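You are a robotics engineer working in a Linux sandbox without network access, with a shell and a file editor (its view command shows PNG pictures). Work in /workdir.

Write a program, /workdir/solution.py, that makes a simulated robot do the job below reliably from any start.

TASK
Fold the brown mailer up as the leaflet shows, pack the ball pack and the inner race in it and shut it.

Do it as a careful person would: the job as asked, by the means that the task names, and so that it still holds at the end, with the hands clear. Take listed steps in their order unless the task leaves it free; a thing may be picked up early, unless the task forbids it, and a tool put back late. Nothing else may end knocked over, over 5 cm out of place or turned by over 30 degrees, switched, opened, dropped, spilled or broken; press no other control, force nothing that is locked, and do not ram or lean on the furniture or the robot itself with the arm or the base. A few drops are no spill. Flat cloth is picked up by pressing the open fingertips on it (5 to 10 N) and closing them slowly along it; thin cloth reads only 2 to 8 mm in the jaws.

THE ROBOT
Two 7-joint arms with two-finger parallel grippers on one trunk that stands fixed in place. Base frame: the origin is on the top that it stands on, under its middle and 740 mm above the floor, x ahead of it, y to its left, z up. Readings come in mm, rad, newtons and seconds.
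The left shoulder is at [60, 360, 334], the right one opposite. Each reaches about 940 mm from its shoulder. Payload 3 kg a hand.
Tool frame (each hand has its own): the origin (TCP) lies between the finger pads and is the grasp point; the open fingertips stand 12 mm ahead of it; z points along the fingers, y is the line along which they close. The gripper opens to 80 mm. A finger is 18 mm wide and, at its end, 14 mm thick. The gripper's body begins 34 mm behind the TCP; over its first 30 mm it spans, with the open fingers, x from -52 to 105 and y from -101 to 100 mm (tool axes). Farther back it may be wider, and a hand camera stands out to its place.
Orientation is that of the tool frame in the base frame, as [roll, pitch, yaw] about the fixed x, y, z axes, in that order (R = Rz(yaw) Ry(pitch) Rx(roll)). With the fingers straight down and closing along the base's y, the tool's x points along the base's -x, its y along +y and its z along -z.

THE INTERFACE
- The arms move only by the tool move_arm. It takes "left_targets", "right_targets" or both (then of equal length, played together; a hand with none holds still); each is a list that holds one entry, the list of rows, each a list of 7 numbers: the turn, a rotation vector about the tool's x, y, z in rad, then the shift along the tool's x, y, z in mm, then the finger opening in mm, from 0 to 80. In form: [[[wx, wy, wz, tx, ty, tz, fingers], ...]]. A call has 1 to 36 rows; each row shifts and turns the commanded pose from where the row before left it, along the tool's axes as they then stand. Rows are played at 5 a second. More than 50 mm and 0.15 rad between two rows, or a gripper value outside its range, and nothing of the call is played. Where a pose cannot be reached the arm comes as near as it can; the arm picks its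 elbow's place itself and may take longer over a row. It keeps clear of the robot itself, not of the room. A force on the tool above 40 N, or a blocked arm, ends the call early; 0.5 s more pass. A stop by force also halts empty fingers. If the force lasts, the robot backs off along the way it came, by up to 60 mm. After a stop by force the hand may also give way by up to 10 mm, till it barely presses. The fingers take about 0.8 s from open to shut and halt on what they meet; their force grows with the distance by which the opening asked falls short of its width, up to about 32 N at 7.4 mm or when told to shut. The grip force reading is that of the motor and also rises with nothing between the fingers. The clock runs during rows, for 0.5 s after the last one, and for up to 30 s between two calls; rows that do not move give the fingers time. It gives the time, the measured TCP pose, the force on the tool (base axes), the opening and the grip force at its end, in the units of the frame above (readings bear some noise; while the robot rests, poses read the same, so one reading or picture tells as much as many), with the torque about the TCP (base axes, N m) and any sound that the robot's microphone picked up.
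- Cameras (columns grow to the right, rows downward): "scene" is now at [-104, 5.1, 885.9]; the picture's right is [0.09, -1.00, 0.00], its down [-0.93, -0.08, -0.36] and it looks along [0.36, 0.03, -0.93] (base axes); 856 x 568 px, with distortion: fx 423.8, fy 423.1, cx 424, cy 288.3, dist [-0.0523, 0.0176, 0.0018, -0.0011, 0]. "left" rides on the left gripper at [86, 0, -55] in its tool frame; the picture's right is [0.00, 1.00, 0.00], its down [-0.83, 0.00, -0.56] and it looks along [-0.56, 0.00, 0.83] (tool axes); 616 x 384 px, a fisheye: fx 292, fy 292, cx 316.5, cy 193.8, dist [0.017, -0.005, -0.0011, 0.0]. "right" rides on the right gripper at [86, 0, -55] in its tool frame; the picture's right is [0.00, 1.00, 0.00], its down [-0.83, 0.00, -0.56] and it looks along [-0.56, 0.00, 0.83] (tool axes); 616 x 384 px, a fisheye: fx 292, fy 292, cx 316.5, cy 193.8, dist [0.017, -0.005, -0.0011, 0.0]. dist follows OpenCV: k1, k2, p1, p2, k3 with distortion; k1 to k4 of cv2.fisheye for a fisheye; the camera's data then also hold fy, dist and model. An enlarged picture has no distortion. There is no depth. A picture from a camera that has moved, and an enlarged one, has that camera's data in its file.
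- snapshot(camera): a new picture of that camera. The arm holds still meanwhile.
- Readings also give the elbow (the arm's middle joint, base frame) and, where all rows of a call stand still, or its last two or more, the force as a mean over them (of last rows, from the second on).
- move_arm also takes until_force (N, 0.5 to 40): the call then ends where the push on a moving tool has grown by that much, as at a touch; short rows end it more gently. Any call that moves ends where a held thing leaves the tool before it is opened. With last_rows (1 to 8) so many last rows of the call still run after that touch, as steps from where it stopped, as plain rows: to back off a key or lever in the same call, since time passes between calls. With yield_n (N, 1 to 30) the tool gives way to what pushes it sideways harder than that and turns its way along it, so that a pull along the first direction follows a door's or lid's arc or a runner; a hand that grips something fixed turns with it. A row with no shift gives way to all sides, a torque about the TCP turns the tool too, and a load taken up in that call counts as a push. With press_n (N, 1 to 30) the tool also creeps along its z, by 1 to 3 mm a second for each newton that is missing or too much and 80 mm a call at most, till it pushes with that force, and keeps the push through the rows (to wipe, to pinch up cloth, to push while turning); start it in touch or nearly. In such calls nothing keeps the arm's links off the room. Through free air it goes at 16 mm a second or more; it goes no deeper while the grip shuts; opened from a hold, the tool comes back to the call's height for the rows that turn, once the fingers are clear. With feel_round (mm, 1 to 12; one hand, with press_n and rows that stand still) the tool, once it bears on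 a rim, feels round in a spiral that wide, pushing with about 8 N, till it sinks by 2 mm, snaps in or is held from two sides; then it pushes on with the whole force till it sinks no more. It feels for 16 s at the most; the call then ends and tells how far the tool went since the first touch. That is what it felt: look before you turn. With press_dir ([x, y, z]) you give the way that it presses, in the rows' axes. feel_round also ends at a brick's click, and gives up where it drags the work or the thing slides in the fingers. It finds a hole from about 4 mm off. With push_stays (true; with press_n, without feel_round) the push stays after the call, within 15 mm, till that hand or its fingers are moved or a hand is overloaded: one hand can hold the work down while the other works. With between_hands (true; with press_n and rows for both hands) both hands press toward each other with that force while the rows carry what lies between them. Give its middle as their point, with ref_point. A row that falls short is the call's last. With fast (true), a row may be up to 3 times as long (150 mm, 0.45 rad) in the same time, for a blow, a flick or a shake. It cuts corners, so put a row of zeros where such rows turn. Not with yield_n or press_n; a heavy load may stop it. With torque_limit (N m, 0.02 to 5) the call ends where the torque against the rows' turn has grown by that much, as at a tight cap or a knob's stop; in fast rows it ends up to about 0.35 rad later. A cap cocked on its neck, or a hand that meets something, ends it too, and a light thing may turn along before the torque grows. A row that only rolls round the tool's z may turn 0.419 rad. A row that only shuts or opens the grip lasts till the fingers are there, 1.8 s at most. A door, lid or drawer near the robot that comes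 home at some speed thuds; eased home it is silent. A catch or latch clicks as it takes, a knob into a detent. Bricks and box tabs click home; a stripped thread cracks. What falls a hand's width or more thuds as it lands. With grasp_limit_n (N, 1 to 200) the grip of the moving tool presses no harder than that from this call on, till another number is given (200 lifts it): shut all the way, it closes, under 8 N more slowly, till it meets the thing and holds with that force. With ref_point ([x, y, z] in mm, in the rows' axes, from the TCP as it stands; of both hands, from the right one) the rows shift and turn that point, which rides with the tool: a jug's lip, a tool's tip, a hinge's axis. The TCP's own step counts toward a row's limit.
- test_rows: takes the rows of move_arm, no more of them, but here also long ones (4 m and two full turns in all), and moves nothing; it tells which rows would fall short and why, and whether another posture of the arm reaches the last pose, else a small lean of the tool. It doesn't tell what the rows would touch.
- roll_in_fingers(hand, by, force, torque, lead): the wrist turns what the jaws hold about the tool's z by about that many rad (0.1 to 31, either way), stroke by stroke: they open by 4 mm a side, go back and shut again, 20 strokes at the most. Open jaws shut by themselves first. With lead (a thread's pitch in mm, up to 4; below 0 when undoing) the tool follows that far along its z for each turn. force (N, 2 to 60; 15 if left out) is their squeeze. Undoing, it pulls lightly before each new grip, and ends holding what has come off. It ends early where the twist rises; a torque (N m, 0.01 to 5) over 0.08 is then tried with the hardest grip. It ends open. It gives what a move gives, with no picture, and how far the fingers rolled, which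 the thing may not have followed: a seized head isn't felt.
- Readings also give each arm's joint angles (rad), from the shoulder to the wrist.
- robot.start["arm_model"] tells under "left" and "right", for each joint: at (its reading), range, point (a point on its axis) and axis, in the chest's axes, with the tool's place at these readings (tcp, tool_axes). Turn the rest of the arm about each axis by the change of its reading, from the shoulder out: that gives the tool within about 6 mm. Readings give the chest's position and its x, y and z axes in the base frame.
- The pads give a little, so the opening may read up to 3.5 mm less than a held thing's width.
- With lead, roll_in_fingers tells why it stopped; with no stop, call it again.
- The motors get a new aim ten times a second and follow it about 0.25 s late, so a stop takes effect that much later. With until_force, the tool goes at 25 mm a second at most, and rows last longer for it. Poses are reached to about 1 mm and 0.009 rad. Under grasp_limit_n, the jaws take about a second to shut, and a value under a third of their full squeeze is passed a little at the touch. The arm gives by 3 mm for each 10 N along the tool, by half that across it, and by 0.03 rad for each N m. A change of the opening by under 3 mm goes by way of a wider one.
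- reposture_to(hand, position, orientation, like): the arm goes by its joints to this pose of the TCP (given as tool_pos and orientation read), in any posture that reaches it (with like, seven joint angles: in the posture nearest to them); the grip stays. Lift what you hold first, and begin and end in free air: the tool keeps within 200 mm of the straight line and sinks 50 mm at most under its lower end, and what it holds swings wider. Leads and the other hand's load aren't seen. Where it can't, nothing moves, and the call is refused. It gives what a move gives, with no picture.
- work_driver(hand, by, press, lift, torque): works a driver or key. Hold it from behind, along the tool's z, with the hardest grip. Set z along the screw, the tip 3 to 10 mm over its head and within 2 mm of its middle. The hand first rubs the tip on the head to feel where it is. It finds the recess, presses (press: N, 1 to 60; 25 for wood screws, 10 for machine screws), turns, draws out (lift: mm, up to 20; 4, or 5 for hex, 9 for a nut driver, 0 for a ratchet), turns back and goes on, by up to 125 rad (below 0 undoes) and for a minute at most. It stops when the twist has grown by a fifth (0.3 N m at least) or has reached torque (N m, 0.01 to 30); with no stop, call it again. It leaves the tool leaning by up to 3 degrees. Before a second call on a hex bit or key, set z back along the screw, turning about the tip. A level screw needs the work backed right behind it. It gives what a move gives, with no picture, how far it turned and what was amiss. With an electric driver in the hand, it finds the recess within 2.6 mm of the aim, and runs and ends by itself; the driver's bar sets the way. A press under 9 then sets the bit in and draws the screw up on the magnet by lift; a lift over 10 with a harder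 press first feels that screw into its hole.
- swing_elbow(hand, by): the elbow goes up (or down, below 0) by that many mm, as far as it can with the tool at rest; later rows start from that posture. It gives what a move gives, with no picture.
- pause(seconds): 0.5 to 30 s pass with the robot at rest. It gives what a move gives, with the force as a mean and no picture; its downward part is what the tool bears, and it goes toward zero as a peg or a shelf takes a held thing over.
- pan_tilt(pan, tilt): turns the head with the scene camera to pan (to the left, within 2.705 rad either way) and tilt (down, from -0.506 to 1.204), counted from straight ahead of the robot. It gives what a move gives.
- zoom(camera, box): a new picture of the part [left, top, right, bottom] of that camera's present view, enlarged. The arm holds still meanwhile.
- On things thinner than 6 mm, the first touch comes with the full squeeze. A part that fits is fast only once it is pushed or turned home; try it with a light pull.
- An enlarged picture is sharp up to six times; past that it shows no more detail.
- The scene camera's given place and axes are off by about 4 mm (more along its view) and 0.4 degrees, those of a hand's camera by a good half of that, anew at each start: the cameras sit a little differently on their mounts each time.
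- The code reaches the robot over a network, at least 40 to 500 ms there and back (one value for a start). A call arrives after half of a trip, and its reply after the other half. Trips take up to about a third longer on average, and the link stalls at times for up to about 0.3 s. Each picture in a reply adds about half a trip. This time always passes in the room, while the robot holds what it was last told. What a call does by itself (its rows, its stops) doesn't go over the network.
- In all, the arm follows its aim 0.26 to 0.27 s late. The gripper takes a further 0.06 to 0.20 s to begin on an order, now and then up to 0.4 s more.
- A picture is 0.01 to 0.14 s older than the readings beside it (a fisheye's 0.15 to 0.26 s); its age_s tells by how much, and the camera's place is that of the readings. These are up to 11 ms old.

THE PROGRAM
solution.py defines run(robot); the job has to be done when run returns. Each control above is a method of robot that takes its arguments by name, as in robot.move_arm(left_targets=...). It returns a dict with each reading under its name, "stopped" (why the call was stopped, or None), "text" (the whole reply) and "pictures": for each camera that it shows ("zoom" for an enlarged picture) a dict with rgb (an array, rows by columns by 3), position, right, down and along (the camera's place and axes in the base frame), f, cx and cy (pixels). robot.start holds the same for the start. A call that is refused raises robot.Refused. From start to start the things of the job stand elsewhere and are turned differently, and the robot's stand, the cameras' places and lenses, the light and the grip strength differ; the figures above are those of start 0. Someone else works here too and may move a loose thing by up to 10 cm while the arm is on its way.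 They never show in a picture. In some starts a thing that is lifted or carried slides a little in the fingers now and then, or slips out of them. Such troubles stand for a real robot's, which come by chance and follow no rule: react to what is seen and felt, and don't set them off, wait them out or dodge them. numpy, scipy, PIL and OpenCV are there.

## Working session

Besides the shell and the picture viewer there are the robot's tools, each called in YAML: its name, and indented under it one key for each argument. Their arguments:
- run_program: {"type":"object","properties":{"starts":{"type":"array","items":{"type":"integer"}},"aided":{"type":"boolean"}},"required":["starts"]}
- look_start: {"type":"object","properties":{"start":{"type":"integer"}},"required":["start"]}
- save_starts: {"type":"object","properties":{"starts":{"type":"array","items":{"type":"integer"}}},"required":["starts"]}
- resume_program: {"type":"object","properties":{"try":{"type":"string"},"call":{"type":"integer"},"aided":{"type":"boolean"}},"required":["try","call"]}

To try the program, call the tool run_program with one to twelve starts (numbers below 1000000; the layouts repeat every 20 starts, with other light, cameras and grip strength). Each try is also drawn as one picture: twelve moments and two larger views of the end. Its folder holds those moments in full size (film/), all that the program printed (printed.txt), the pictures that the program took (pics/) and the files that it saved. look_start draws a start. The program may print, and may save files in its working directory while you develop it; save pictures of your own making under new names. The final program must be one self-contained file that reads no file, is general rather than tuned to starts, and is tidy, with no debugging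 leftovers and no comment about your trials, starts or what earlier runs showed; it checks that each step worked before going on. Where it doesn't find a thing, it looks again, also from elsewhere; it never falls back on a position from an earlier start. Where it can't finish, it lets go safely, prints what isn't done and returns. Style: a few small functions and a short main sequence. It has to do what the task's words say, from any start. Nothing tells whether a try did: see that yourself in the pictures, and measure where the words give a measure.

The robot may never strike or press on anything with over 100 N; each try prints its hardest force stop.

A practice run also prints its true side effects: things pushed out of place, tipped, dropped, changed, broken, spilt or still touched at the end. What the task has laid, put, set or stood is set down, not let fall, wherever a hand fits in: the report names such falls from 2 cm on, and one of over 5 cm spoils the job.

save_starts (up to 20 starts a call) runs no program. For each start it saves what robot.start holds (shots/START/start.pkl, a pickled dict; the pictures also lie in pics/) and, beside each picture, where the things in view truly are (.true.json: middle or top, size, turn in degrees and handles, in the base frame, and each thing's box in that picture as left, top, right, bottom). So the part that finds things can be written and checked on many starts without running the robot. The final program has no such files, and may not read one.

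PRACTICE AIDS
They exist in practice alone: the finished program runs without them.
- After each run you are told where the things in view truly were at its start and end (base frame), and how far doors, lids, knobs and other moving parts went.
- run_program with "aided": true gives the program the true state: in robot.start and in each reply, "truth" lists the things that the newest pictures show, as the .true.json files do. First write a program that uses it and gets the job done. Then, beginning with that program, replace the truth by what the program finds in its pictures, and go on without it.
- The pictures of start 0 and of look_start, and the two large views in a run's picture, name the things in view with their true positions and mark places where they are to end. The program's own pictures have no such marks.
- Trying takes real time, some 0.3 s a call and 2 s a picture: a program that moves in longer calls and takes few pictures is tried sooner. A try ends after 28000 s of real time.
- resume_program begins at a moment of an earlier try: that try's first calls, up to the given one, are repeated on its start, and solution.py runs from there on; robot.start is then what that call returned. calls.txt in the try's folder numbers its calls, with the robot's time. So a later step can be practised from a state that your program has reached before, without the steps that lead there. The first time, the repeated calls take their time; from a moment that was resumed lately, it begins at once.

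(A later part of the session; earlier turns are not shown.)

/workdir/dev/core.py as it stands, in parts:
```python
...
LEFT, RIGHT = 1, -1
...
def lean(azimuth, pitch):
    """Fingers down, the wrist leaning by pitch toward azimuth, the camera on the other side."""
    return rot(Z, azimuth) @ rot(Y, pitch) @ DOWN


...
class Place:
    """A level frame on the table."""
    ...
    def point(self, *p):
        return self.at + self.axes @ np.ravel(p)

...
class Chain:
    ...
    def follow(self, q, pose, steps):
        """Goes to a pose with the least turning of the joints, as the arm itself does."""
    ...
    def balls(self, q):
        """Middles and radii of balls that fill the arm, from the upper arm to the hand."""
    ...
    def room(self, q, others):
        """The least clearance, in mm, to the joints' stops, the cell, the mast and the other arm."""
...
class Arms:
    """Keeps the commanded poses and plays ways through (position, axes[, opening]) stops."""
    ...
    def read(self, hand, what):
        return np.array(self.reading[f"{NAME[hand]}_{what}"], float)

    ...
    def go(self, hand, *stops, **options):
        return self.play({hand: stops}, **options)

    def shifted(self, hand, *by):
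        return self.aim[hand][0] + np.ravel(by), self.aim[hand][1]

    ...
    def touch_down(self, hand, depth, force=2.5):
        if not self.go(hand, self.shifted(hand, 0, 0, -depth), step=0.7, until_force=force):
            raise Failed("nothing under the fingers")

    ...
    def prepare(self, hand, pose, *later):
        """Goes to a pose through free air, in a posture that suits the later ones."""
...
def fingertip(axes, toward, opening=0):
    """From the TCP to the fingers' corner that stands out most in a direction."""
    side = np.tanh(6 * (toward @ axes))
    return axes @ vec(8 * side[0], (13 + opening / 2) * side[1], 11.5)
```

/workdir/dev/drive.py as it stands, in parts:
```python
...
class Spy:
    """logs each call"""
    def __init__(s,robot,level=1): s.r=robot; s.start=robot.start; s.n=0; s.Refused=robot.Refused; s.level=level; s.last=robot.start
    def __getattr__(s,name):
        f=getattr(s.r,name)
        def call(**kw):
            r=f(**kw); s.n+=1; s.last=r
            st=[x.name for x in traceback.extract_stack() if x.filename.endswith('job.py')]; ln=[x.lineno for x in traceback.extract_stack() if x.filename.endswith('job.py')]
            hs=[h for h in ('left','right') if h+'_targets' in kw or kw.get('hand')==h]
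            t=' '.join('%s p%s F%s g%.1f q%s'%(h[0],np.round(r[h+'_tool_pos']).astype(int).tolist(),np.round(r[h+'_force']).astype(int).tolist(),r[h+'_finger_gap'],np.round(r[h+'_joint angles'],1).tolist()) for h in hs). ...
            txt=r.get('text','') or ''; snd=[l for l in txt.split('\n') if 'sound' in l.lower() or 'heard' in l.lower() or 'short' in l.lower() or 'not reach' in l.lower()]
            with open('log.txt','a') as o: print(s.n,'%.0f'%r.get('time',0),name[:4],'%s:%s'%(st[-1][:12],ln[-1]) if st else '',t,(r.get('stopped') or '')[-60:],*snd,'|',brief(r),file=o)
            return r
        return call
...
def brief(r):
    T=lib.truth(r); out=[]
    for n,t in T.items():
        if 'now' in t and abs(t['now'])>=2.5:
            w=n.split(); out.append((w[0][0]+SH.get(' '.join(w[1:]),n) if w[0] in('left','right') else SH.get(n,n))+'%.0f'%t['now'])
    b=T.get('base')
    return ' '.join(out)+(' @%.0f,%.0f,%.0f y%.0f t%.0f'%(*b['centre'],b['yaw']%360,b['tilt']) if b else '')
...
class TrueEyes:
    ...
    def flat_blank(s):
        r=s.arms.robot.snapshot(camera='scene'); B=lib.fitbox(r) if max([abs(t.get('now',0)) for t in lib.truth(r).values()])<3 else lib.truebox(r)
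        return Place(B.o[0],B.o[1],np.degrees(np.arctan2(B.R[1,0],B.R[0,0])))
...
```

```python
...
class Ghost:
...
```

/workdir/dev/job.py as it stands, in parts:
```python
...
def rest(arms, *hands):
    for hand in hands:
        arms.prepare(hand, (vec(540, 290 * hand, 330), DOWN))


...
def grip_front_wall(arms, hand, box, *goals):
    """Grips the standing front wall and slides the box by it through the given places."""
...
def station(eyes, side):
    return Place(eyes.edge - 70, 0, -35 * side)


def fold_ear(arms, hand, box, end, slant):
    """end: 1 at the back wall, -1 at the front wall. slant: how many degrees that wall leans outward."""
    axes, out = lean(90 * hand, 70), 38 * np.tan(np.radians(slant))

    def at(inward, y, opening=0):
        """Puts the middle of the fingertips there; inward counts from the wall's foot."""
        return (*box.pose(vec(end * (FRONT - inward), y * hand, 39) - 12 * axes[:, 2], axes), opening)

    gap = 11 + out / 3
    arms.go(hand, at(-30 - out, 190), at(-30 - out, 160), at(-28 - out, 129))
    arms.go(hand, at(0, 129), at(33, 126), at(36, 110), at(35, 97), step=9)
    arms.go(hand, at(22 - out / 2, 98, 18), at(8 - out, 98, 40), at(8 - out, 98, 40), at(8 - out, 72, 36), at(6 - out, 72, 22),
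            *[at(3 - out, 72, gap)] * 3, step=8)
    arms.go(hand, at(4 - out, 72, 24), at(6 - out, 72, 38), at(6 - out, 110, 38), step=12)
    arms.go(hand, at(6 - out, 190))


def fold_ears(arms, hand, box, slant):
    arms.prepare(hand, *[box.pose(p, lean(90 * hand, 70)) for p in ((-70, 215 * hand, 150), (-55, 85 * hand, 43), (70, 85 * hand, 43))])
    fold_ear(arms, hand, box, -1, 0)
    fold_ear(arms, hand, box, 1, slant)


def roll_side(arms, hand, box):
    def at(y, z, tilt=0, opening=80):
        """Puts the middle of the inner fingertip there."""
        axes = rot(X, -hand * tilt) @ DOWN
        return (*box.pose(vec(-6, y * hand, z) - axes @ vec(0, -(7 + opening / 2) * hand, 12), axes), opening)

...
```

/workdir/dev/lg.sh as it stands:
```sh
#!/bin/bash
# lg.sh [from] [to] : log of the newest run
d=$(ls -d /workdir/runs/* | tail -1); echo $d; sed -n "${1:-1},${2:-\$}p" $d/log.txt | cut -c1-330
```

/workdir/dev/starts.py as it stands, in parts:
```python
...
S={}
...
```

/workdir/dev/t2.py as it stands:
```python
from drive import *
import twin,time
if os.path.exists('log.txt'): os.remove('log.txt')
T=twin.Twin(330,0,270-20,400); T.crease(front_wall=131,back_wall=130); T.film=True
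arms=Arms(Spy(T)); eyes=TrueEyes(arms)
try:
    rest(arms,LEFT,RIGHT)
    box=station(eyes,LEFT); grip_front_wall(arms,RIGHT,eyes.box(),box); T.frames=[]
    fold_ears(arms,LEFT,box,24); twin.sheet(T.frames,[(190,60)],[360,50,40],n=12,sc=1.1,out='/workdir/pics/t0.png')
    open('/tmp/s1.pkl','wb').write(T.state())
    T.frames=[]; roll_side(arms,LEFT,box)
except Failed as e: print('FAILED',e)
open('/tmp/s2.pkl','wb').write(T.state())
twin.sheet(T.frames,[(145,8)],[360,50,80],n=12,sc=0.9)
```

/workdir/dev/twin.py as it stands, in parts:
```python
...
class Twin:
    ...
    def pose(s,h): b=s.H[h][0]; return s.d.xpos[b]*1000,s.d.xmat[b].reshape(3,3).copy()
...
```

View /workdir/pics/t.png

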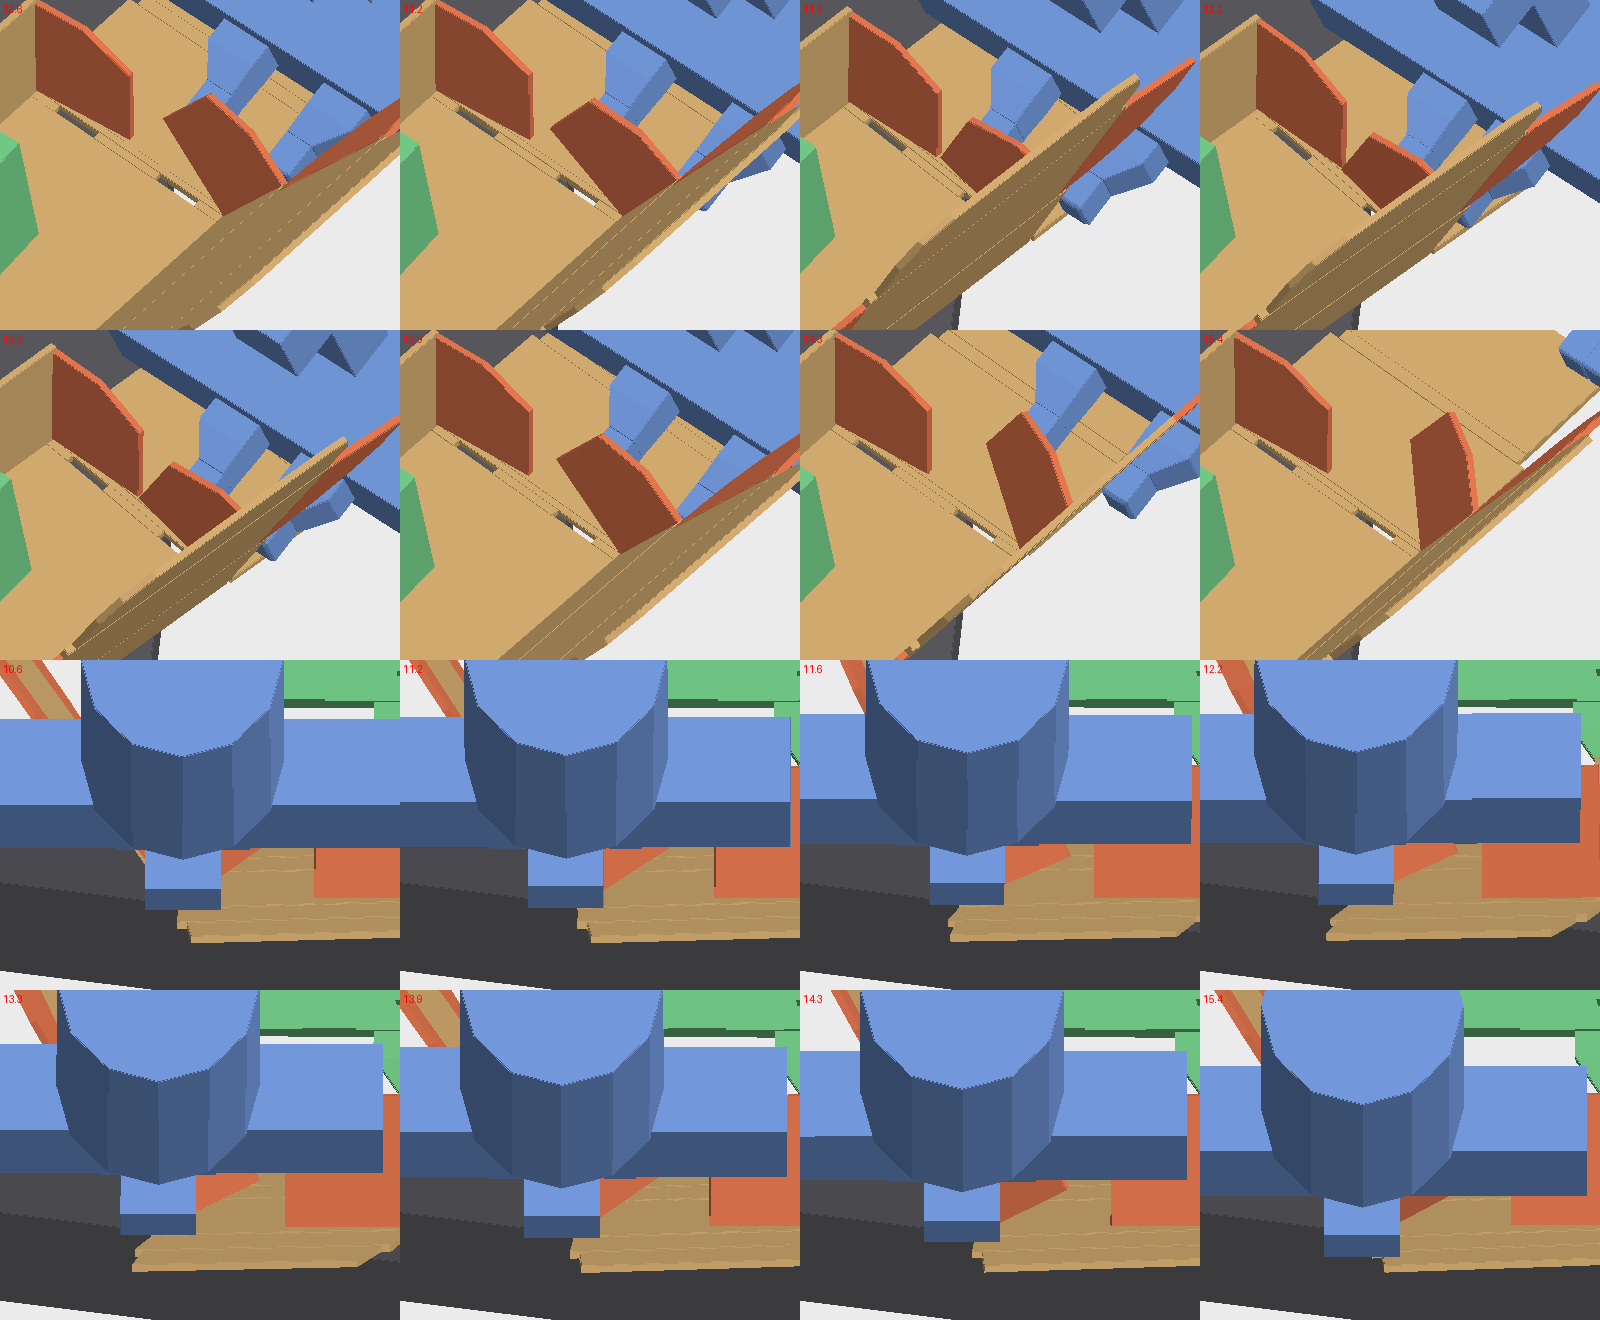

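```bash
cd /workdir/dev; python - <<'E'
s=open('job.py').read()
a=s.index("    arms.go(hand, at(22 - out / 2, 98, 18)"); b=s.index("def fold_ears")
s=s[:a]+'''    middle = 3 - out
    arms.go(hand, at(20 - out / 2, 98, 28), at(middle, 98, 66), at(middle, 98, 66), at(middle, 72, 66), step=9)
    arms.go(hand, *[at(middle, 72, opening) for opening in (55, 44, 33, 24, gap, gap, gap)])
    arms.go(hand, at(middle, 72, 30), at(middle, 72, 50), at(middle, 120, 50), at(middle, 190), step=20)


'''+s[b:]
open('job.py','w').write(s)
E
time python t2.py; cut -c1-250 log.txt | tail -n +7
```

```text
  [hits] fold_ears:147/fold_ear:137 {('lid/0', 'Hright body'): 18.8}
  [hits] fold_ears:147/fold_ear:139 {('left lid wing/0', 'Hleft body'): 22.7}
  [hits] fold_ears:147/fold_ear:140 {('left lid wing/0', 'Hleft body'): 23.4}
  [hits] fold_ears:147/fold_ear:141 {('left lid wing/0', 'Hleft body'): 25.6}
  [arm] roll_side:163 {'l arms': 8} {'l': [0.6, 0.3, 0.1, 2.6, -0.1, 0.2, 0.2]}
FAILED stopped: left hand force passed its limit at 40 N
7 5 move grip_front_w:89 r p[260,-2,50] F[0,0,0] g2.9 q[1.1,0.3,-0.1,2.8,-0.3,-0.1,0.3]  | F89 B66 @330,-0,2 y235 t1
8 5 repo fold_ears:145 l p[396,216,150] F[0,0,0] g80.0 q[-0.0,0.3,-0.0,2.4,0.9,1.5,0.3]  | F89 B66 @330,-0,2 y235 t1
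9 7 move fold_ear:136 l p[341,163,43] F[0,0,0] g0.0 q[0.0,0.5,0.1,2.5,1.0,1.2,0.2]  | F89 B66 @330,-0,2 y235 t1
10 10 move fold_ear:137 l p[375,101,43] F[1,1,0] g0.0 q[0.1,0.6,0.2,2.3,1.1,1.2,0.2]  | F89 B66 lfe84 @330,-1,2 y235 t1
11 12 move fold_ear:139 l p[334,99,43] F[1,1,0] g66.1 q[0.1,0.6,0.2,2.4,1.2,1.2,0.2]  | F89 B66 lfe118 @329,-1,3 y235 t1
12 14 move fold_ear:140 l p[334,99,43] F[2,0,0] g11.4 q[0.1,0.6,0.2,2.4,1.2,1.2,0.2]  | F88 B66 lfe155 @329,-1,3 y235 t1
13 16 move fold_ear:141 l p[402,196,43] F[0,0,0] g-0.0 q[0.0,0.6,0.0,2.3,0.9,1.3,0.2]  | F88 B66 lfe85 @329,-1,3 y235 t2
14 18 move fold_ear:136 l p[494,57,43] F[0,0,0] g-0.0 q[0.1,0.8,0.2,1.9,1.0,1.3,0.5]  | F88 B66 lfe85 @329,-1,3 y235 t2
15 21 move fold_ear:137 l p[410,77,43] F[0,1,0] g-0.0 q[0.1,0.7,0.2,2.2,1.1,1.2,0.3]  | F87 B64 lfe85 lbe83 @329,-2,4 y235 t3
16 23 move fold_ear:139 l p[436,28,43] F[1,2,0] g66.0 q[0.2,0.7,0.2,2.1,1.1,1.2,0.4]  | F87 B63 lfe85 lbe114 @329,-2,5 y234 t2
17 25 move fold_ear:140 l p[436,29,43] F[1,3,0] g17.2 q[0.2,0.7,0.2,2.1,1.1,1.2,0.4]  | F87 B73 lfe85 lbe139 @328,-4,4 y234 t3
18 28 move fold_ear:141 l p[503,124,43] F[0,0,0] g-0.0 q[0.1,0.8,0.1,1.9,1.0,1.4,0.4]  | F86 B61 lfe85 lbe77 @328,-4,5 y234 t3
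19 28 repo roll_side:160 l p[488,236,112] F[0,0,0] g0.0 q[0.0,0.4,0.0,2.2,0.7,1.2,-1.1]  | F86 B61 lfe85 lbe77 @328,-4,5 y234 t3
20 29 move roll_side:161 l p[461,197,-9] F[0,0,0] g0.0 q[0.1,0.7,0.1,2.2,0.9,1.0,-1.3]  | F86 B61 lfe85 lbe77 @328,-4,5 y234 t4
21 34 move roll_side:162 l p[405,118,126] F[1,1,1] g79.9 q[0.5,0.0,0.1,2.7,-0.0,0.4,0.0]  | F86 B61 lfe90 lbe90 lo90 lt5 li4 @328,-4,7 y234 t3
22 38 move roll_side:163 l p[372,71,63] F[-7,-9,15] g37.6 q[0.6,0.3,0.1,2.6,-0.1,0.2,0.2] stopped: left hand force passed its limit at 40 N | F89 B61 lfe89 lbe89 lo89 lt21 li104 @333,3,4 y235 t1
real	0m33.342s
user	0m33.023s
sys	0m0.298s
```

```bash
cd /workdir/dev; python - <<'E'
s=open('drive.py').read()
s=s.replace("""        def call(**kw):
            r=f(**kw)""","""        def call(**kw):
            keys=[k for k in kw if k.endswith('_targets')]
            if name=='move_arm' and s.chunk and len(kw[keys[0]][0])>s.chunk and 'press_n' not in kw and 'until_force' not in kw:
                for i in range(0,len(kw[keys[0]][0]),s.chunk):
                    r=call(**{**kw,**{k:[kw[k][0][i:i+s.chunk]] for k in keys}})
                    if r['stopped']: break
                return r
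            r=f(**kw)""").replace('''    """logs each call"""''','''    """logs each call"""
    chunk=0''')
s=s.replace("q%s'%(h[0],np.round(r[h+'_tool_pos']).astype(int).tolist(),np.round(r[h+'_force']).astype(int).tolist(),r[h+'_finger_gap'],np.round(r[h+'_joint angles'],1).tolist())","%s'%(h[0],np.round(r[h+'_tool_pos']).astype(int).tolist(),np.round(r[h+'_force']).astype(int).tolist(),r[h+'_finger_gap'],np.round(r[h+'_joint angles'],1).tolist() if name!='move_arm' else '')")
s+='''
def begin(robot,edge=400):
    arms=Arms(Spy(robot))
    for h in NAME:
        if arms.opening[h]<5: arms.opening[h]=0
    return arms,TrueEyes(arms,edge)
'''
open('drive.py','w').write(s)
E
cat > ../solution.py <<'E'
import sys; sys.path.insert(0,'/workdir/dev')
from drive import *
def run(robot):
    arms,eyes=begin(robot)
    try:
        rest(arms,LEFT,RIGHT)
        box=station(eyes,LEFT); grip_front_wall(arms,RIGHT,eyes.box(),box); eyes.box()
        fold_ears(arms,LEFT,box,24); eyes.box()
        arms.robot.chunk=5
        roll_side(arms,LEFT,box)
    except Failed as e: print('FAILED',e)
    eyes.box()
E
```

```text
(no output)
```

resume_program:
  try: "025_start0"
  call: 44
  aided: true

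```text
start 0: the program ran to its end; ended at 135 s after 7 calls; force stops 0; side effects: none; picture: runs/026_start0/film.png
truly, at the start (base frame, mm): brown mailer middle [230.0, -18.0, 2.0], turned 71.0 degrees; ball pack middle [259.0, 381.0, 10.0], turned 33.0 degrees; brown mailer inside top [226.0, -16.0, 3.0], turned 71.0 degrees; inner race middle [225.0, -296.0, 10.0], turned 119.0 degrees; brown mailer front wall middle [314.0, -46.0, 2.0], turned to 0.0 degrees (shut 90.0, open 0.0); brown mailer right front ear middle [350.0, 63.0, 2.0], turned to -0.0 degrees (shut 90.0, open 0.0); brown mailer left front ear middle [276.0, -155.0, 2.0], turned to -0.0 degrees (shut 90.0, open 0.0); brown mailer right inner wall middle [293.0, 169.0, 2.0], turned to 0.0 degrees (shut 90.0, open 0.0); brown mailer right wall top middle [282.0, 136.0, 2.0], turned to 0.0 degrees (shut 90.0, open 0.0)
truly, at the end (base frame, mm): brown mailer middle [312.0, 24.0, 2.0], turned 105.0 degrees; ball pack middle [259.0, 381.0, 10.0], turned 33.0 degrees; brown mailer inside top [308.0, 23.0, 3.0], turned 105.0 degrees; inner race middle [225.0, -296.0, 10.0], turned 119.0 degrees; brown mailer front wall middle [397.0, 48.0, 2.0], turned to 0.0 degrees (shut 90.0, open 0.0); brown mailer right front ear middle [366.0, 159.0, 2.0], turned to 0.0 degrees (shut 90.0, open 0.0); brown mailer right outer wall middle [278.0, 146.0, 2.0], turned to 0.0 degrees (shut 90.0, open 0.0); brown mailer right wall top middle [269.0, 180.0, 2.0], turned to 0.0 degrees (shut 90.0, open 0.0); brown mailer left front ear middle [427.0, -63.0, 2.0], turned to 0.0 degrees (shut 90.0, open 0.0); brown mailer back wall middle [226.0, 1.0, 2.0], turned to 0.0 degrees (shut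 90.0, open 0.0); brown mailer right inner wall middle [259.0, 214.0, 2.0], turned to 0.0 degrees (shut 90.0, open 0.0); brown mailer right back ear middle [197.0, 112.0, 2.0], turned to 0.0 degrees (shut 90.0, open 0.0); brown mailer left outer wall middle [345.0, -97.0, 2.0], turned to -0.0 degrees (shut 90.0, open 0.0); brown mailer left wall top middle [355.0, -132.0, 2.0], turned to 1.3 degrees (shut 90.0, open 0.0); brown mailer left back ear middle [258.0, -110.0, 2.0], turned to 0.0 degrees (shut 90.0, open 0.0); brown mailer left inner wall middle [364.0, -166.0, 2.0], turned to 0.1 degrees (shut 90.0, open 0.0)
truly, parts that move: brown mailer front wall turns from 90 (shut) to 0 (open) degrees: 0 at the start, 0 to 0 on the way, 0 at the end; brown mailer right front ear turns from 90 (shut) to 0 (open) degrees: -0 at the start, -0 to -0 on the way, 0 at the end; brown mailer left front ear turns from 90 (shut) to 0 (open) degrees: -0 at the start, -0 to -0 on the way, 0 at the end; brown mailer right inner wall turns from 90 (shut) to 0 (open) degrees: 0 at the start, 0 to 0 on the way, 0 at the end; brown mailer right wall top turns from 90 (shut) to 0 (open) degrees: 0 at the start, 0 to 0 on the way, 0 at the end; brown mailer left outer wall turns from 90 (shut) to 0 (open) degrees: -0 at the start, -0.2 to -0 on the way, -0 at the end; brown mailer left wall top turns from 90 (shut) to 0 (open) degrees: 0 at the start, -0.1 to 1.5 on the way, 1.3 at the end; brown mailer left inner wall turns from 90 (shut) to 0 (open) degrees: 0 at the start, 0 to 0.1 on the way, 0.1 at the end
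FAILED the front wall is not in the fingers
```

```bash
cd /workdir; dev/lg.sh
```

```text
/workdir/runs/026_start0
1 121 repo rest:8 l p[540,290,330] F[0,0,0] g0.1 [0.1,-0.2,0.0,2.3,0.0,1.0,0.1]  |  @312,24,2 y105 t0
2 124 repo rest:8 r p[540,-290,330] F[1,0,0] g0.0 [0.1,-0.2,-0.0,2.3,-0.0,1.0,0.2]  |  @312,24,2 y105 t0
3 0 snap    |  @312,24,2 y105 t0
4 130 repo grip_front_w:85 r p[367,83,260] F[0,0,0] g0.0 [2.3,0.8,-1.5,2.1,0.7,1.2,1.8]  |  @312,24,2 y105 t0
5 132 move grip_front_w:86 r p[368,83,50] F[0,-1,0] g50.1   |  @312,24,2 y105 t0
6 134 move grip_front_w:87 r p[368,83,50] F[0,0,0] g0.1   |  @312,24,2 y105 t0
7 0 snap    |  @312,24,2 y105 t0
```

```bash
cd /workdir; cut -c1-150 runs/025_start0/calls.txt | head -16; echo; cut -c1-150 runs/026_start0/calls.txt | head -14; cut -c1-150 runs/026_start0/calls.txt | tail -8; head -12 runs/025_start0/log.txt | cut -c1-200
```

```text
1 1.3 s reposture_to
2 3.7 s reposture_to
3 4.0 s snapshot
4 7.3 s reposture_to
5 9.3 s move_arm
6 12.1 s move_arm
7 19.2 s move_arm
8 21.2 s move_arm
9 24.1 s reposture_to
10 24.4 s snapshot
11 27.8 s reposture_to
12 29.5 s move_arm
13 31.9 s move_arm
14 34.0 s move_arm
15 37.1 s reposture_to
16 39.1 s move_arm

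1 1.3 s reposture_to
2 3.7 s reposture_to
3 4.0 s snapshot
4 7.3 s reposture_to
5 9.3 s move_arm
6 11.9 s move_arm
7 19.0 s move_arm
8 20.9 s move_arm
9 23.8 s reposture_to
10 24.1 s snapshot
11 27.5 s reposture_to
12 29.1 s move_arm
13 31.4 s move_arm
14 33.5 s move_arm
44 118.6 s move_arm
45 121.1 s reposture_to
46 123.9 s reposture_to
47 124.3 s snapshot
48 129.8 s reposture_to
49 131.8 s move_arm
50 134.1 s move_arm
51 134.4 s snapshot
1 1 repo rest:8 l p[540,290,330] F[0,0,0] g80.0 q[0.1,-0.2,0.0,2.3,0.0,1.0,0.1]  |  @230,-18,2 y71 t0
2 4 repo rest:8 r p[540,-290,330] F[0,-2,0] g80.0 q[0.2,-0.2,-0.0,2.3,-0.0,1.0,0.1]  |  @230,-18,2 y71 t0
3 0 snap bring_to_edg:33   |  @230,-18,2 y71 t0
4 7 repo nudge:18 l p[278,-164,144] F[0,2,-1] g80.0 q[0.1,0.7,1.0,2.1,0.1,0.8,1.3]  |  @230,-18,2 y71 t0
5 9 move nudge:19 l p[109,-163,20] F[0,1,0] g0.2 q[0.4,0.9,0.9,2.3,0.1,0.3,1.3]  |  @230,-18,2 y71 t0
6 12 move nudge:20 l p[109,-164,15] F[-1,0,0] g0.2 q[0.4,0.9,0.9,2.3,0.1,0.3,1.3] ose now lies on the row's line, as far along as the tool got |  @230,-18,2 y71 t0
7 19 move nudge:25 l p[306,-158,18] F[-3,-1,7] g0.2 q[0.2,1.0,0.8,1.9,0.0,0.7,1.2]  |  @335,22,2 y98 t0
8 21 move nudge:26 l p[387,-158,206] F[-1,0,0] g0.2 q[0.1,0.7,0.9,1.8,0.1,1.1,1.2]  |  @334,22,2 y98 t0
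9 24 repo rest:8 l p[540,290,330] F[0,0,0] g0.2 q[-0.1,-0.2,0.2,2.3,0.0,1.0,0.1]  |  @334,22,2 y98 t0
10 0 snap bring_to_edg:33   |  @334,22,2 y98 t0
11 28 repo hold_down:46 r p[322,-43,125] F[0,0,-1] g80.0 q[0.5,0.0,0.4,2.7,-0.4,0.4,1.1]  |  @334,22,2 y98 t0
12 30 move hold_down:47 r p[322,-43,20] F[0,0,0] g0.0 q[0.6,0.4,0.2,2.6,-0.9,0.2,1.5]  |  @334,22,2 y98 t0
```

```bash
cd /workdir/dev; sed -i "s/np.round(r\[h+'_tool_pos'\]).astype(int).tolist()/np.round(r[h+'_tool_pos'],1).tolist()/" drive.py
cat > ../solution.py <<'E'
import sys; sys.path.insert(0,'/workdir/dev')
from drive import *
def run(robot):
    arms,eyes=begin(robot)
    rest(arms,LEFT,RIGHT)
    blank=eyes.flat_blank(); side=RIGHT if blank.heading<0 else LEFT; degrees=abs(blank.heading)+22
    hand, edge, pivot = -side, vec(-53.5, 178 * side, 0), vec(-68, -99 * side, 0)
    start = blank.point(edge - 16 * X)
    axes = lean(hand * np.interp(abs(start[1]), [100, 180], [0, 25]), 40)
    tip = fingertip(axes, -Z)
    start = start - tip
    print('tip',tip)
    def show(t):
        p,R=arms.pose(hand); print(t,'aim z %.2f'%arms.aim[hand][0][2],'z %.2f'%p[2],'corners',[round((p+R@vec(-8,y,11.5))[2],2) for y in (-13,13)],'F',arms.read(hand,'force'),brief(arms.reading))
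    arms.prepare(hand, (start + vec(170, 0, 130), axes), (start, axes), (start + 200 * X, axes))
    arms.go(hand, (start + 30 * Z, axes, 0), (start + 5 * Z, axes)); show('above')
    arms.touch_down(hand, 9, force=2); show('touch')
    z0=arms.aim[hand][0][2]
    arms.go(hand,arms.shifted(hand,0,0,0.6)); show('up')
    height = (z0 + 0.6 + tip[2]) * Z
    way=[]
    for a in np.linspace(0, degrees, 2 + int(degrees / 3)):
        way.append((blank.point(pivot + rot(Z, -side * a) @ (edge - 5 * X - pivot)) - tip + height, axes))
    try:
        for k in range(0,len(way),2):
            arms.go(hand, *way[k:k+2], step=9); show(k)
    except Failed as e: print('FAILED',e)
    eyes.flat_blank()
E
```

```text
(no output)
```

run_program:
  starts: [0,10]
  aided: true

```text
start 0: the program ran to its end; ended at 27 s after 16 calls; force stops 0; side effects: parcel left roll is still touched; parcel left inner is still touched; picture: runs/027_start0/film.png
truly, at the start (base frame, mm): brown mailer middle [230.0, -18.0, 2.0], turned 71.0 degrees; ball pack middle [259.0, 381.0, 10.0], turned 33.0 degrees; brown mailer inside top [226.0, -16.0, 3.0], turned 71.0 degrees; inner race middle [225.0, -296.0, 10.0], turned 119.0 degrees; brown mailer front wall middle [314.0, -46.0, 2.0], turned to 0.0 degrees (shut 90.0, open 0.0); brown mailer right front ear middle [350.0, 63.0, 2.0], turned to -0.0 degrees (shut 90.0, open 0.0); brown mailer left front ear middle [276.0, -155.0, 2.0], turned to -0.0 degrees (shut 90.0, open 0.0); brown mailer right inner wall middle [293.0, 169.0, 2.0], turned to 0.0 degrees (shut 90.0, open 0.0); brown mailer right wall top middle [282.0, 136.0, 2.0], turned to 0.0 degrees (shut 90.0, open 0.0)
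truly, at the end (base frame, mm): brown mailer middle [331.0, 24.0, 2.0], turned 99.0 degrees; ball pack middle [259.0, 381.0, 10.0], turned 33.0 degrees; brown mailer inside top [327.0, 24.0, 3.0], turned 99.0 degrees; inner race middle [225.0, -296.0, 10.0], turned 119.0 degrees; brown mailer left wall top middle [358.0, -135.0, 2.0], turned to -0.1 degrees (shut 90.0, open 0.0); brown mailer left inner wall middle [364.0, -170.0, 2.0], turned to 0.2 degrees (shut 90.0, open 0.0); brown mailer left outer wall middle [352.0, -100.0, 2.0], turned to -0.0 degrees (shut 90.0, open 0.0); brown mailer left back ear middle [264.0, -104.0, 2.0], turned to 0.0 degrees (shut 90.0, open 0.0); brown mailer left lid wing middle [174.0, -109.0, 2.0], turned to 0.0 degrees (shut 90.0, open 0.0); brown mailer left front ear middle [437.0, -75.0, 2.0], turned to -0.0 degrees (shut 90.0, open 0.0); brown mailer back wall middle [243.0, 10.0, 2.0], turned to 0.0 degrees (shut 90.0, open 0.0); brown mailer lid middle [157.0, -5.0, 2.0], turned to 0.0 degrees (shut 90.0, open 0.0); brown mailer front wall middle [419.0, 39.0, 2.0], turned to -0.0 degrees (shut 90.0, open 0.0); brown mailer tuck flap middle [75.0, -18.0, 2.0], turned to -0.0 degrees (shut 90.0, open 0.0); brown mailer right back ear middle [226.0, 123.0, 2.0], turned to 0.0 degrees (shut 90.0, open 0.0); brown mailer right outer wall middle [311.0, 149.0, 2.0], turned to 0.0 degrees (shut 90.0, open 0.0)
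truly, parts that move: brown mailer front wall turns from 90 (shut) to 0 (open) degrees: 0 at the start, 0 to 0 on the way, -0 at the end; brown mailer right front ear turns from 90 (shut) to 0 (open) degrees: -0 at the start, -0 to -0 on the way, -0 at the end; brown mailer left front ear turns from 90 (shut) to 0 (open) degrees: -0 at the start, -0 to -0 on the way, -0 at the end; brown mailer right inner wall turns from 90 (shut) to 0 (open) degrees: 0 at the start, 0 to 0 on the way, 0 at the end; brown mailer right wall top turns from 90 (shut) to 0 (open) degrees: 0 at the start, 0 to 0 on the way, 0 at the end; brown mailer left outer wall turns from 90 (shut) to 0 (open) degrees: -0 at the start, -0 to -0 on the way, -0 at the end; brown mailer left wall top turns from 90 (shut) to 0 (open) degrees: 0 at the start, -0.2 to 0 on the way, -0.1 at the end; brown mailer left inner wall turns from 90 (shut) to 0 (open) degrees: 0 at the start, 0 to 0.3 on the way, 0.2 at the end
tip [ -1.2  -0.4 -13.9]
above aim z 18.95 z 19.60 corners [np.float64(5.6), np.float64(5.72)] F [0.5 0.4 0.1]  @230,-18,2 y71 t0
touch aim z 15.20 z 15.20 corners [np.float64(1.22), np.float64(1.29)] F [-0.1 -1.1  0.8]  @230,-18,2 y71 t0
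up aim z 15.80 z 16.20 corners [np.float64(2.2), np.float64(2.31)] F [-0.6 -0.2 -0.1]  @230,-18,2 y71 t0
0 aim z 15.80 z 17.30 corners [np.float64(3.36), np.float64(3.33)] F [-2.  -0.2  4.8]  @237,-18,2 y74 t0
2 aim z 15.80 z 17.50 corners [np.float64(3.56), np.float64(3.53)] F [-0.7  0.4  6.3]  @253,-17,2 y78 t0
4 aim z 15.80 z 17.30 corners [np.float64(3.36), np.float64(3.33)] F [-3.2 -0.8  7.9]  @269,-14,2 y81 t0
6 aim z 15.80 z 17.70 corners [np.float64(3.76), np.float64(3.73)] F [-2.1  0.3  5.8]  @285,-10,2 y85 t0
8 aim z 15.80 z 17.80 corners [np.float64(3.84), np.float64(3.85)] F [-1.7 -0.2  7.6]  @300,-2,2 y89 t0
10 aim z 15.80 z 17.80 corners [np.float64(3.83), np.float64(3.86)] F [-3.1  1.2  7.2]  @312,7,2 y94 t0
12 aim z 15.80 z 18.10 corners [np.float64(4.14), np.float64(4.15)] F [-2.6 -1.8  8. ]  @327,19,2 y97 t0
14 aim z 15.80 z 18.00 corners [np.float64(4.04), np.float64(4.05)] F [-2.5 -0.7  7.6]  @331,24,2 y99 t0

start 10: the program ran to its end; ended at 20 s after 13 calls; force stops 0; side effects: parcel left roll is still touched; parcel left inner is still touched; picture: runs/027_start10/film.png
truly, at the start (base frame, mm): brown mailer middle [232.0, 9.0, 2.0], turned 88.0 degrees; ball pack middle [139.0, 246.0, 10.0], turned -54.0 degrees; brown mailer inside top [228.0, 9.0, 3.0], turned 88.0 degrees; inner race middle [69.0, -221.0, 10.0], turned -97.0 degrees; brown mailer right front ear middle [323.0, 121.0, 2.0], turned to -0.0 degrees (shut 90.0, open 0.0); brown mailer left front ear middle [316.0, -108.0, 2.0], turned to -0.0 degrees (shut 90.0, open 0.0); brown mailer right inner wall middle [237.0, 206.0, 2.0], turned to 0.0 degrees (shut 90.0, open 0.0); brown mailer right wall top middle [236.0, 171.0, 2.0], turned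 to 0.0 degrees (shut 90.0, open 0.0); brown mailer right outer wall middle [235.0, 135.0, 2.0], turned to -0.0 degrees (shut 90.0, open 0.0); brown mailer front wall middle [320.0, 6.0, 2.0], turned to 0.0 degrees (shut 90.0, open 0.0)
truly, at the end (base frame, mm): brown mailer middle [279.0, 41.0, 2.0], turned 106.0 degrees; ball pack middle [139.0, 246.0, 10.0], turned -54.0 degrees; brown mailer inside top [275.0, 40.0, 3.0], turned 106.0 degrees; inner race middle [69.0, -221.0, 10.0], turned -97.0 degrees; brown mailer left wall top middle [323.0, -114.0, 2.0], turned to -0.1 degrees (shut 90.0, open 0.0); brown mailer left inner wall middle [333.0, -148.0, 2.0], turned to 0.2 degrees (shut 90.0, open 0.0); brown mailer left outer wall middle [313.0, -80.0, 2.0], turned to -0.0 degrees (shut 90.0, open 0.0); brown mailer left back ear middle [226.0, -93.0, 2.0], turned to 0.0 degrees (shut 90.0, open 0.0); brown mailer left lid wing middle [138.0, -109.0, 2.0], turned to 0.0 degrees (shut 90.0, open 0.0); brown mailer left front ear middle [395.0, -45.0, 2.0], turned to -0.0 degrees (shut 90.0, open 0.0); brown mailer back wall middle [193.0, 17.0, 2.0], turned to 0.0 degrees (shut 90.0, open 0.0); brown mailer lid middle [109.0, -7.0, 2.0], turned to 0.0 degrees (shut 90.0, open 0.0); brown mailer front wall middle [364.0, 66.0, 2.0], turned to -0.0 degrees (shut 90.0, open 0.0); brown mailer tuck flap middle [29.0, -29.0, 2.0], turned to -0.0 degrees (shut 90.0, open 0.0); brown mailer right back ear middle [163.0, 128.0, 2.0], turned to 0.0 degrees (shut 90.0, open 0.0); brown mailer right outer wall middle [245.0, 163.0, 2.0], turned to 0.0 degrees (shut 90.0, open 0.0)
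truly, parts that move: brown mailer right front ear turns from 90 (shut) to 0 (open) degrees: -0 at the start, -0 to -0 on the way, -0 at the end; brown mailer left front ear turns from 90 (shut) to 0 (open) degrees: -0 at the start, -0 to -0 on the way, -0 at the end; brown mailer right inner wall turns from 90 (shut) to 0 (open) degrees: 0 at the start, 0 to 0 on the way, 0 at the end; brown mailer right wall top turns from 90 (shut) to 0 (open) degrees: 0 at the start, 0 to 0 on the way, 0 at the end; brown mailer right outer wall turns from 90 (shut) to 0 (open) degrees: -0 at the start, -0 to -0 on the way, 0 at the end; brown mailer front wall turns from 90 (shut) to 0 (open) degrees: 0 at the start, 0 to 0 on the way, -0 at the end; brown mailer left wall top turns from 90 (shut) to 0 (open) degrees: 0 at the start, -0.2 to 0 on the way, -0.1 at the end; brown mailer left inner wall turns from 90 (shut) to 0 (open) degrees: 0 at the start, 0 to 0.2 on the way, 0.2 at the end
tip [ -1.2  -0.5 -13.9]
above aim z 18.95 z 20.80 corners [np.float64(6.84), np.float64(6.87)] F [ 0.5 -0.1  1. ]  @232,9,2 y88 t0
touch aim z 15.30 z 15.30 corners [np.float64(1.34), np.float64(1.37)] F [-0.1  0.5  0.2]  @232,9,2 y88 t0
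up aim z 15.90 z 15.30 corners [np.float64(1.34), np.float64(1.37)] F [ 0.4  0.1 -0.7]  @232,9,2 y88 t0
0 aim z 15.90 z 17.80 corners [np.float64(3.88), np.float64(3.81)] F [-0.2 -0.1  3.7]  @237,12,2 y90 t0
2 aim z 15.90 z 17.90 corners [np.float64(3.98), np.float64(3.91)] F [-3.1 -0.6  7.1]  @251,17,2 y95 t0
4 aim z 15.90 z 18.00 corners [np.float64(4.1), np.float64(3.99)] F [-1.6 -1.3  7. ]  @264,25,2 y99 t0
6 aim z 15.90 z 18.10 corners [np.float64(4.18), np.float64(4.11)] F [-2.1 -0.2  4.8]  @274,37,2 y104 t0
8 aim z 15.90 z 18.20 corners [np.float64(4.26), np.float64(4.23)] F [-3.5 -1.2  7. ]  @279,41,2 y106 t0
```

```bash
cd /workdir; python - <<'E'
s=open('solution.py').read()
s=s.replace("    arms.go(hand,arms.shifted(hand,0,0,0.6)); show('up')\n    height = (z0 + 0.6 + tip[2]) * Z\n","    down=(axes.T@-Z).tolist(); arms.go(hand,*[arms.aim[hand]]*4,press_n=2.5,press_dir=down); show('press')\n    height = (z0 + tip[2]) * Z\n")
s=s.replace("arms.go(hand, *way[k:k+2], step=9); show(k)","z=arms.aim[hand][0][2]; arms.go(hand, *[(vec(*p[:2],z),a) for p,a in way[k:k+3]], step=6, press_n=2.5,press_dir=down); show(k)").replace("range(0,len(way),2)","range(0,len(way),3)")
s=s.replace("'corners',[round((p+R@vec(-8,y,11.5))[2],2) for y in (-13,13)],","")
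open('solution.py','w').write(s)
E
```

```text
(no output)
```

run_program:
  starts: [10]
  aided: true

```text
start 10: the program crashed; ended at 11 s after 6 calls; force stops 1, the hardest at 40 N; side effects: none; picture: runs/028_start10/film.png
truly, at the start (base frame, mm): brown mailer middle [232.0, 9.0, 2.0], turned 88.0 degrees; ball pack middle [139.0, 246.0, 10.0], turned -54.0 degrees; brown mailer inside top [228.0, 9.0, 3.0], turned 88.0 degrees; inner race middle [69.0, -221.0, 10.0], turned -97.0 degrees; brown mailer right front ear middle [323.0, 121.0, 2.0], turned to -0.0 degrees (shut 90.0, open 0.0); brown mailer left front ear middle [316.0, -108.0, 2.0], turned to -0.0 degrees (shut 90.0, open 0.0); brown mailer right inner wall middle [237.0, 206.0, 2.0], turned to 0.0 degrees (shut 90.0, open 0.0); brown mailer right wall top middle [236.0, 171.0, 2.0], turned to 0.0 degrees (shut 90.0, open 0.0); brown mailer right outer wall middle [235.0, 135.0, 2.0], turned to -0.0 degrees (shut 90.0, open 0.0); brown mailer front wall middle [320.0, 6.0, 2.0], turned to 0.0 degrees (shut 90.0, open 0.0)
truly, at the end (base frame, mm): brown mailer middle [232.0, 9.0, 2.0], turned 88.0 degrees; ball pack middle [139.0, 246.0, 10.0], turned -54.0 degrees; brown mailer inside top [228.0, 9.0, 3.0], turned 88.0 degrees; inner race middle [69.0, -221.0, 10.0], turned -97.0 degrees; brown mailer left back ear middle [141.0, -104.0, 2.0], turned to 0.0 degrees (shut 90.0, open 0.0); brown mailer left wall top middle [227.0, -153.0, 2.0], turned to 0.0 degrees (shut 90.0, open 0.0); brown mailer left inner wall middle [226.0, -188.0, 2.0], turned to 0.0 degrees (shut 90.0, open 0.0); brown mailer left outer wall middle [228.0, -117.0, 2.0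], turned to -0.0 degrees (shut 90.0, open 0.0); brown mailer left lid wing middle [52.0, -92.0, 2.0], turned to 0.0 degrees (shut 90.0, open 0.0); brown mailer left front ear middle [316.0, -108.0, 2.0], turned to -0.0 degrees (shut 90.0, open 0.0); brown mailer back wall middle [143.0, 11.0, 2.0], turned to -0.0 degrees (shut 90.0, open 0.0); brown mailer lid middle [55.0, 14.0, 2.0], turned to -0.0 degrees (shut 90.0, open 0.0); brown mailer front wall middle [320.0, 6.0, 2.0], turned to 0.0 degrees (shut 90.0, open 0.0); brown mailer tuck flap middle [-28.0, 16.0, 2.0], turned to -0.0 degrees (shut 90.0, open 0.0); brown mailer right back ear middle [147.0, 126.0, 2.0], turned to 0.0 degrees (shut 90.0, open 0.0); brown mailer right lid wing middle [58.0, 120.0, 2.0], turned to 0.0 degrees (shut 90.0, open 0.0)
truly, parts that move: brown mailer right front ear turns from 90 (shut) to 0 (open) degrees: -0 at the start, -0 to -0 on the way, -0 at the end; brown mailer left front ear turns from 90 (shut) to 0 (open) degrees: -0 at the start, -0 to -0 on the way, -0 at the end; brown mailer right inner wall turns from 90 (shut) to 0 (open) degrees: 0 at the start, 0 to 0 on the way, 0 at the end; brown mailer right wall top turns from 90 (shut) to 0 (open) degrees: 0 at the start, 0 to 0 on the way, 0 at the end; brown mailer right outer wall turns from 90 (shut) to 0 (open) degrees: -0 at the start, -0 to -0 on the way, -0 at the end; brown mailer front wall turns from 90 (shut) to 0 (open) degrees: 0 at the start, 0 to 0 on the way, 0 at the end; brown mailer left wall top turns from 90 (shut) to 0 (open) degrees: 0 at the start, 0 to 0 on the way, 0 at the end; brown mailer left inner wall turns from 90 (shut) to 0 (open) degrees: 0 at the start, 0 to 0 on the way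, 0 at the end
tip [ -1.2  -0.5 -13.9]
above aim z 18.95 z 20.10 F [ 0.5  0.1 -0.1]  @232,9,2 y88 t0
Traceback (most recent call last):
  File "solution.py", line 17, in run
    arms.touch_down(hand, 9, force=2); show('touch')
    ~~~~~~~~~~~~~~~^^^^^^^^^^^^^^^^^^
  File "/workdir/dev/core.py", line 184, in touch_down
    if not self.go(hand, self.shifted(hand, 0, 0, -depth), step=0.7, until_force=force):
           ~~~~~~~^^^^^^^^^^^^^^^^^^^^^^^^^^^^^^^^^^^^^^^^^^^^^^^^^^^^^^^^^^^^^^^^^^^^^
  File "/workdir/dev/core.py", line 174, in go
    return self.play({hand: stops}, **options)
           ~~~~~~~~~^^^^^^^^^^^^^^^^^^^^^^^^^^
  File "/workdir/dev/core.py", line 170, in play
    raise Failed(stopped)
core.Failed: stopped in row 8 (left hand): the force on the tool passed its limit at 40 N (the readings are from after the stop); the commanded pose is now the measured one
```

```bash
cd /workdir/dev; cat starts.py; cat > r1.py <<'E'
from drive import *
from starts import S
import ghost
G=ghost.Ghost(); arms=Arms(G); rest(arms,LEFT,RIGHT)
def best(hand,pose):
    c=arms.chain[hand]; others=arms.chain[-hand].balls(arms.read(-hand,'joint angles')[None])
    seeds = np.random.default_rng(0).uniform([-1.3, 0, -1.3, 1.8, -1.4, 0.3, -3.4], [1.6, 0.8, 1.6, 2.8, 1.4, 1.8, 1.9], (160, 7))
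    q,m=c.follow(seeds,pose,25); q=q[m<0.003]
    return int(c.room(q,others).max()) if len(q) else -99
opts=[(0,40),(0,25),(0,15),(0,0),(45,25),(-45,25),(60,35),(-60,35),(90,25),(-90,25)]
print(opts)
for k,s in sorted(S.items()):
    print(s) if k==0 else 0
    b=Place(*s['blank']) if 'blank' in s else None
    side=LEFT if b.heading>0 else RIGHT; hand=-side
    p=b.point(-70,178*side,15)
    print(k,p.round(),round(b.heading),[best(hand,(p,lean(az*hand,pt))) for az,pt in opts])
E
python r1.py 2>&1 | tail -24
```

```text
import json
from core import *
S={}
for i in range(20):
    T={t['name']:t for t in json.load(open(f'/workdir/shots/{i}/pics/000_scene.true.json'))['things']}
    for c in ('left','right'):
        for t in json.load(open(f'/workdir/shots/{i}/pics/000_{c}.true.json'))['things']: T.setdefault(t['name'],t)
    b=T['brown mailer']; S[i]=(Place(*b['centre'][:2],b['yaw']-90),T.get('ball pack'),T.get('inner race'))
if __name__=='__main__':
    for i,(b,p,r) in S.items():
        s=1 if b.heading>0 else -1
        print(i,b.at[:2],b.heading,'push',b.point(-60,180*s,0)[:2].round(),'pack',p and (p['centre'][:2],p['yaw']),p and b.local(vec(*p['centre']))[:2].round(),'race',r and r['centre'][:2],r and b.local(vec(*r['centre']))[:2].round())
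[(0, 40), (0, 25), (0, 15), (0, 0), (45, 25), (-45, 25), (60, 35), (-60, 35), (90, 25), (-90, 25)]
(<core.Place object at 0x7f6acef5b4d0>, {'name': 'ball pack', 'centre': [259.0, 381.0, 10.0], 'size': [54.0, 38.0, 19.0], 'yaw': 33.0, 'tilt': 0, 'foot_top_z': [0.0, 19.0], 'box': [258, 248, 284, 277]}, {'name': 'inner race', 'centre': [225.0, -296.0, 10.0], 'size': [45.0, 45.0, 20.0], 'yaw': 119.0, 'tilt': 0, 'foot_top_z': [0.0, 20.0], 'box': [561, 292, 583, 312]})
Traceback (most recent call last):
  File "/workdir/dev/r1.py", line 15, in <module>
    side=LEFT if b.heading>0 else RIGHT; hand=-side
                 ^^^^^^^^^
AttributeError: 'NoneType' object has no attribute 'heading'
```

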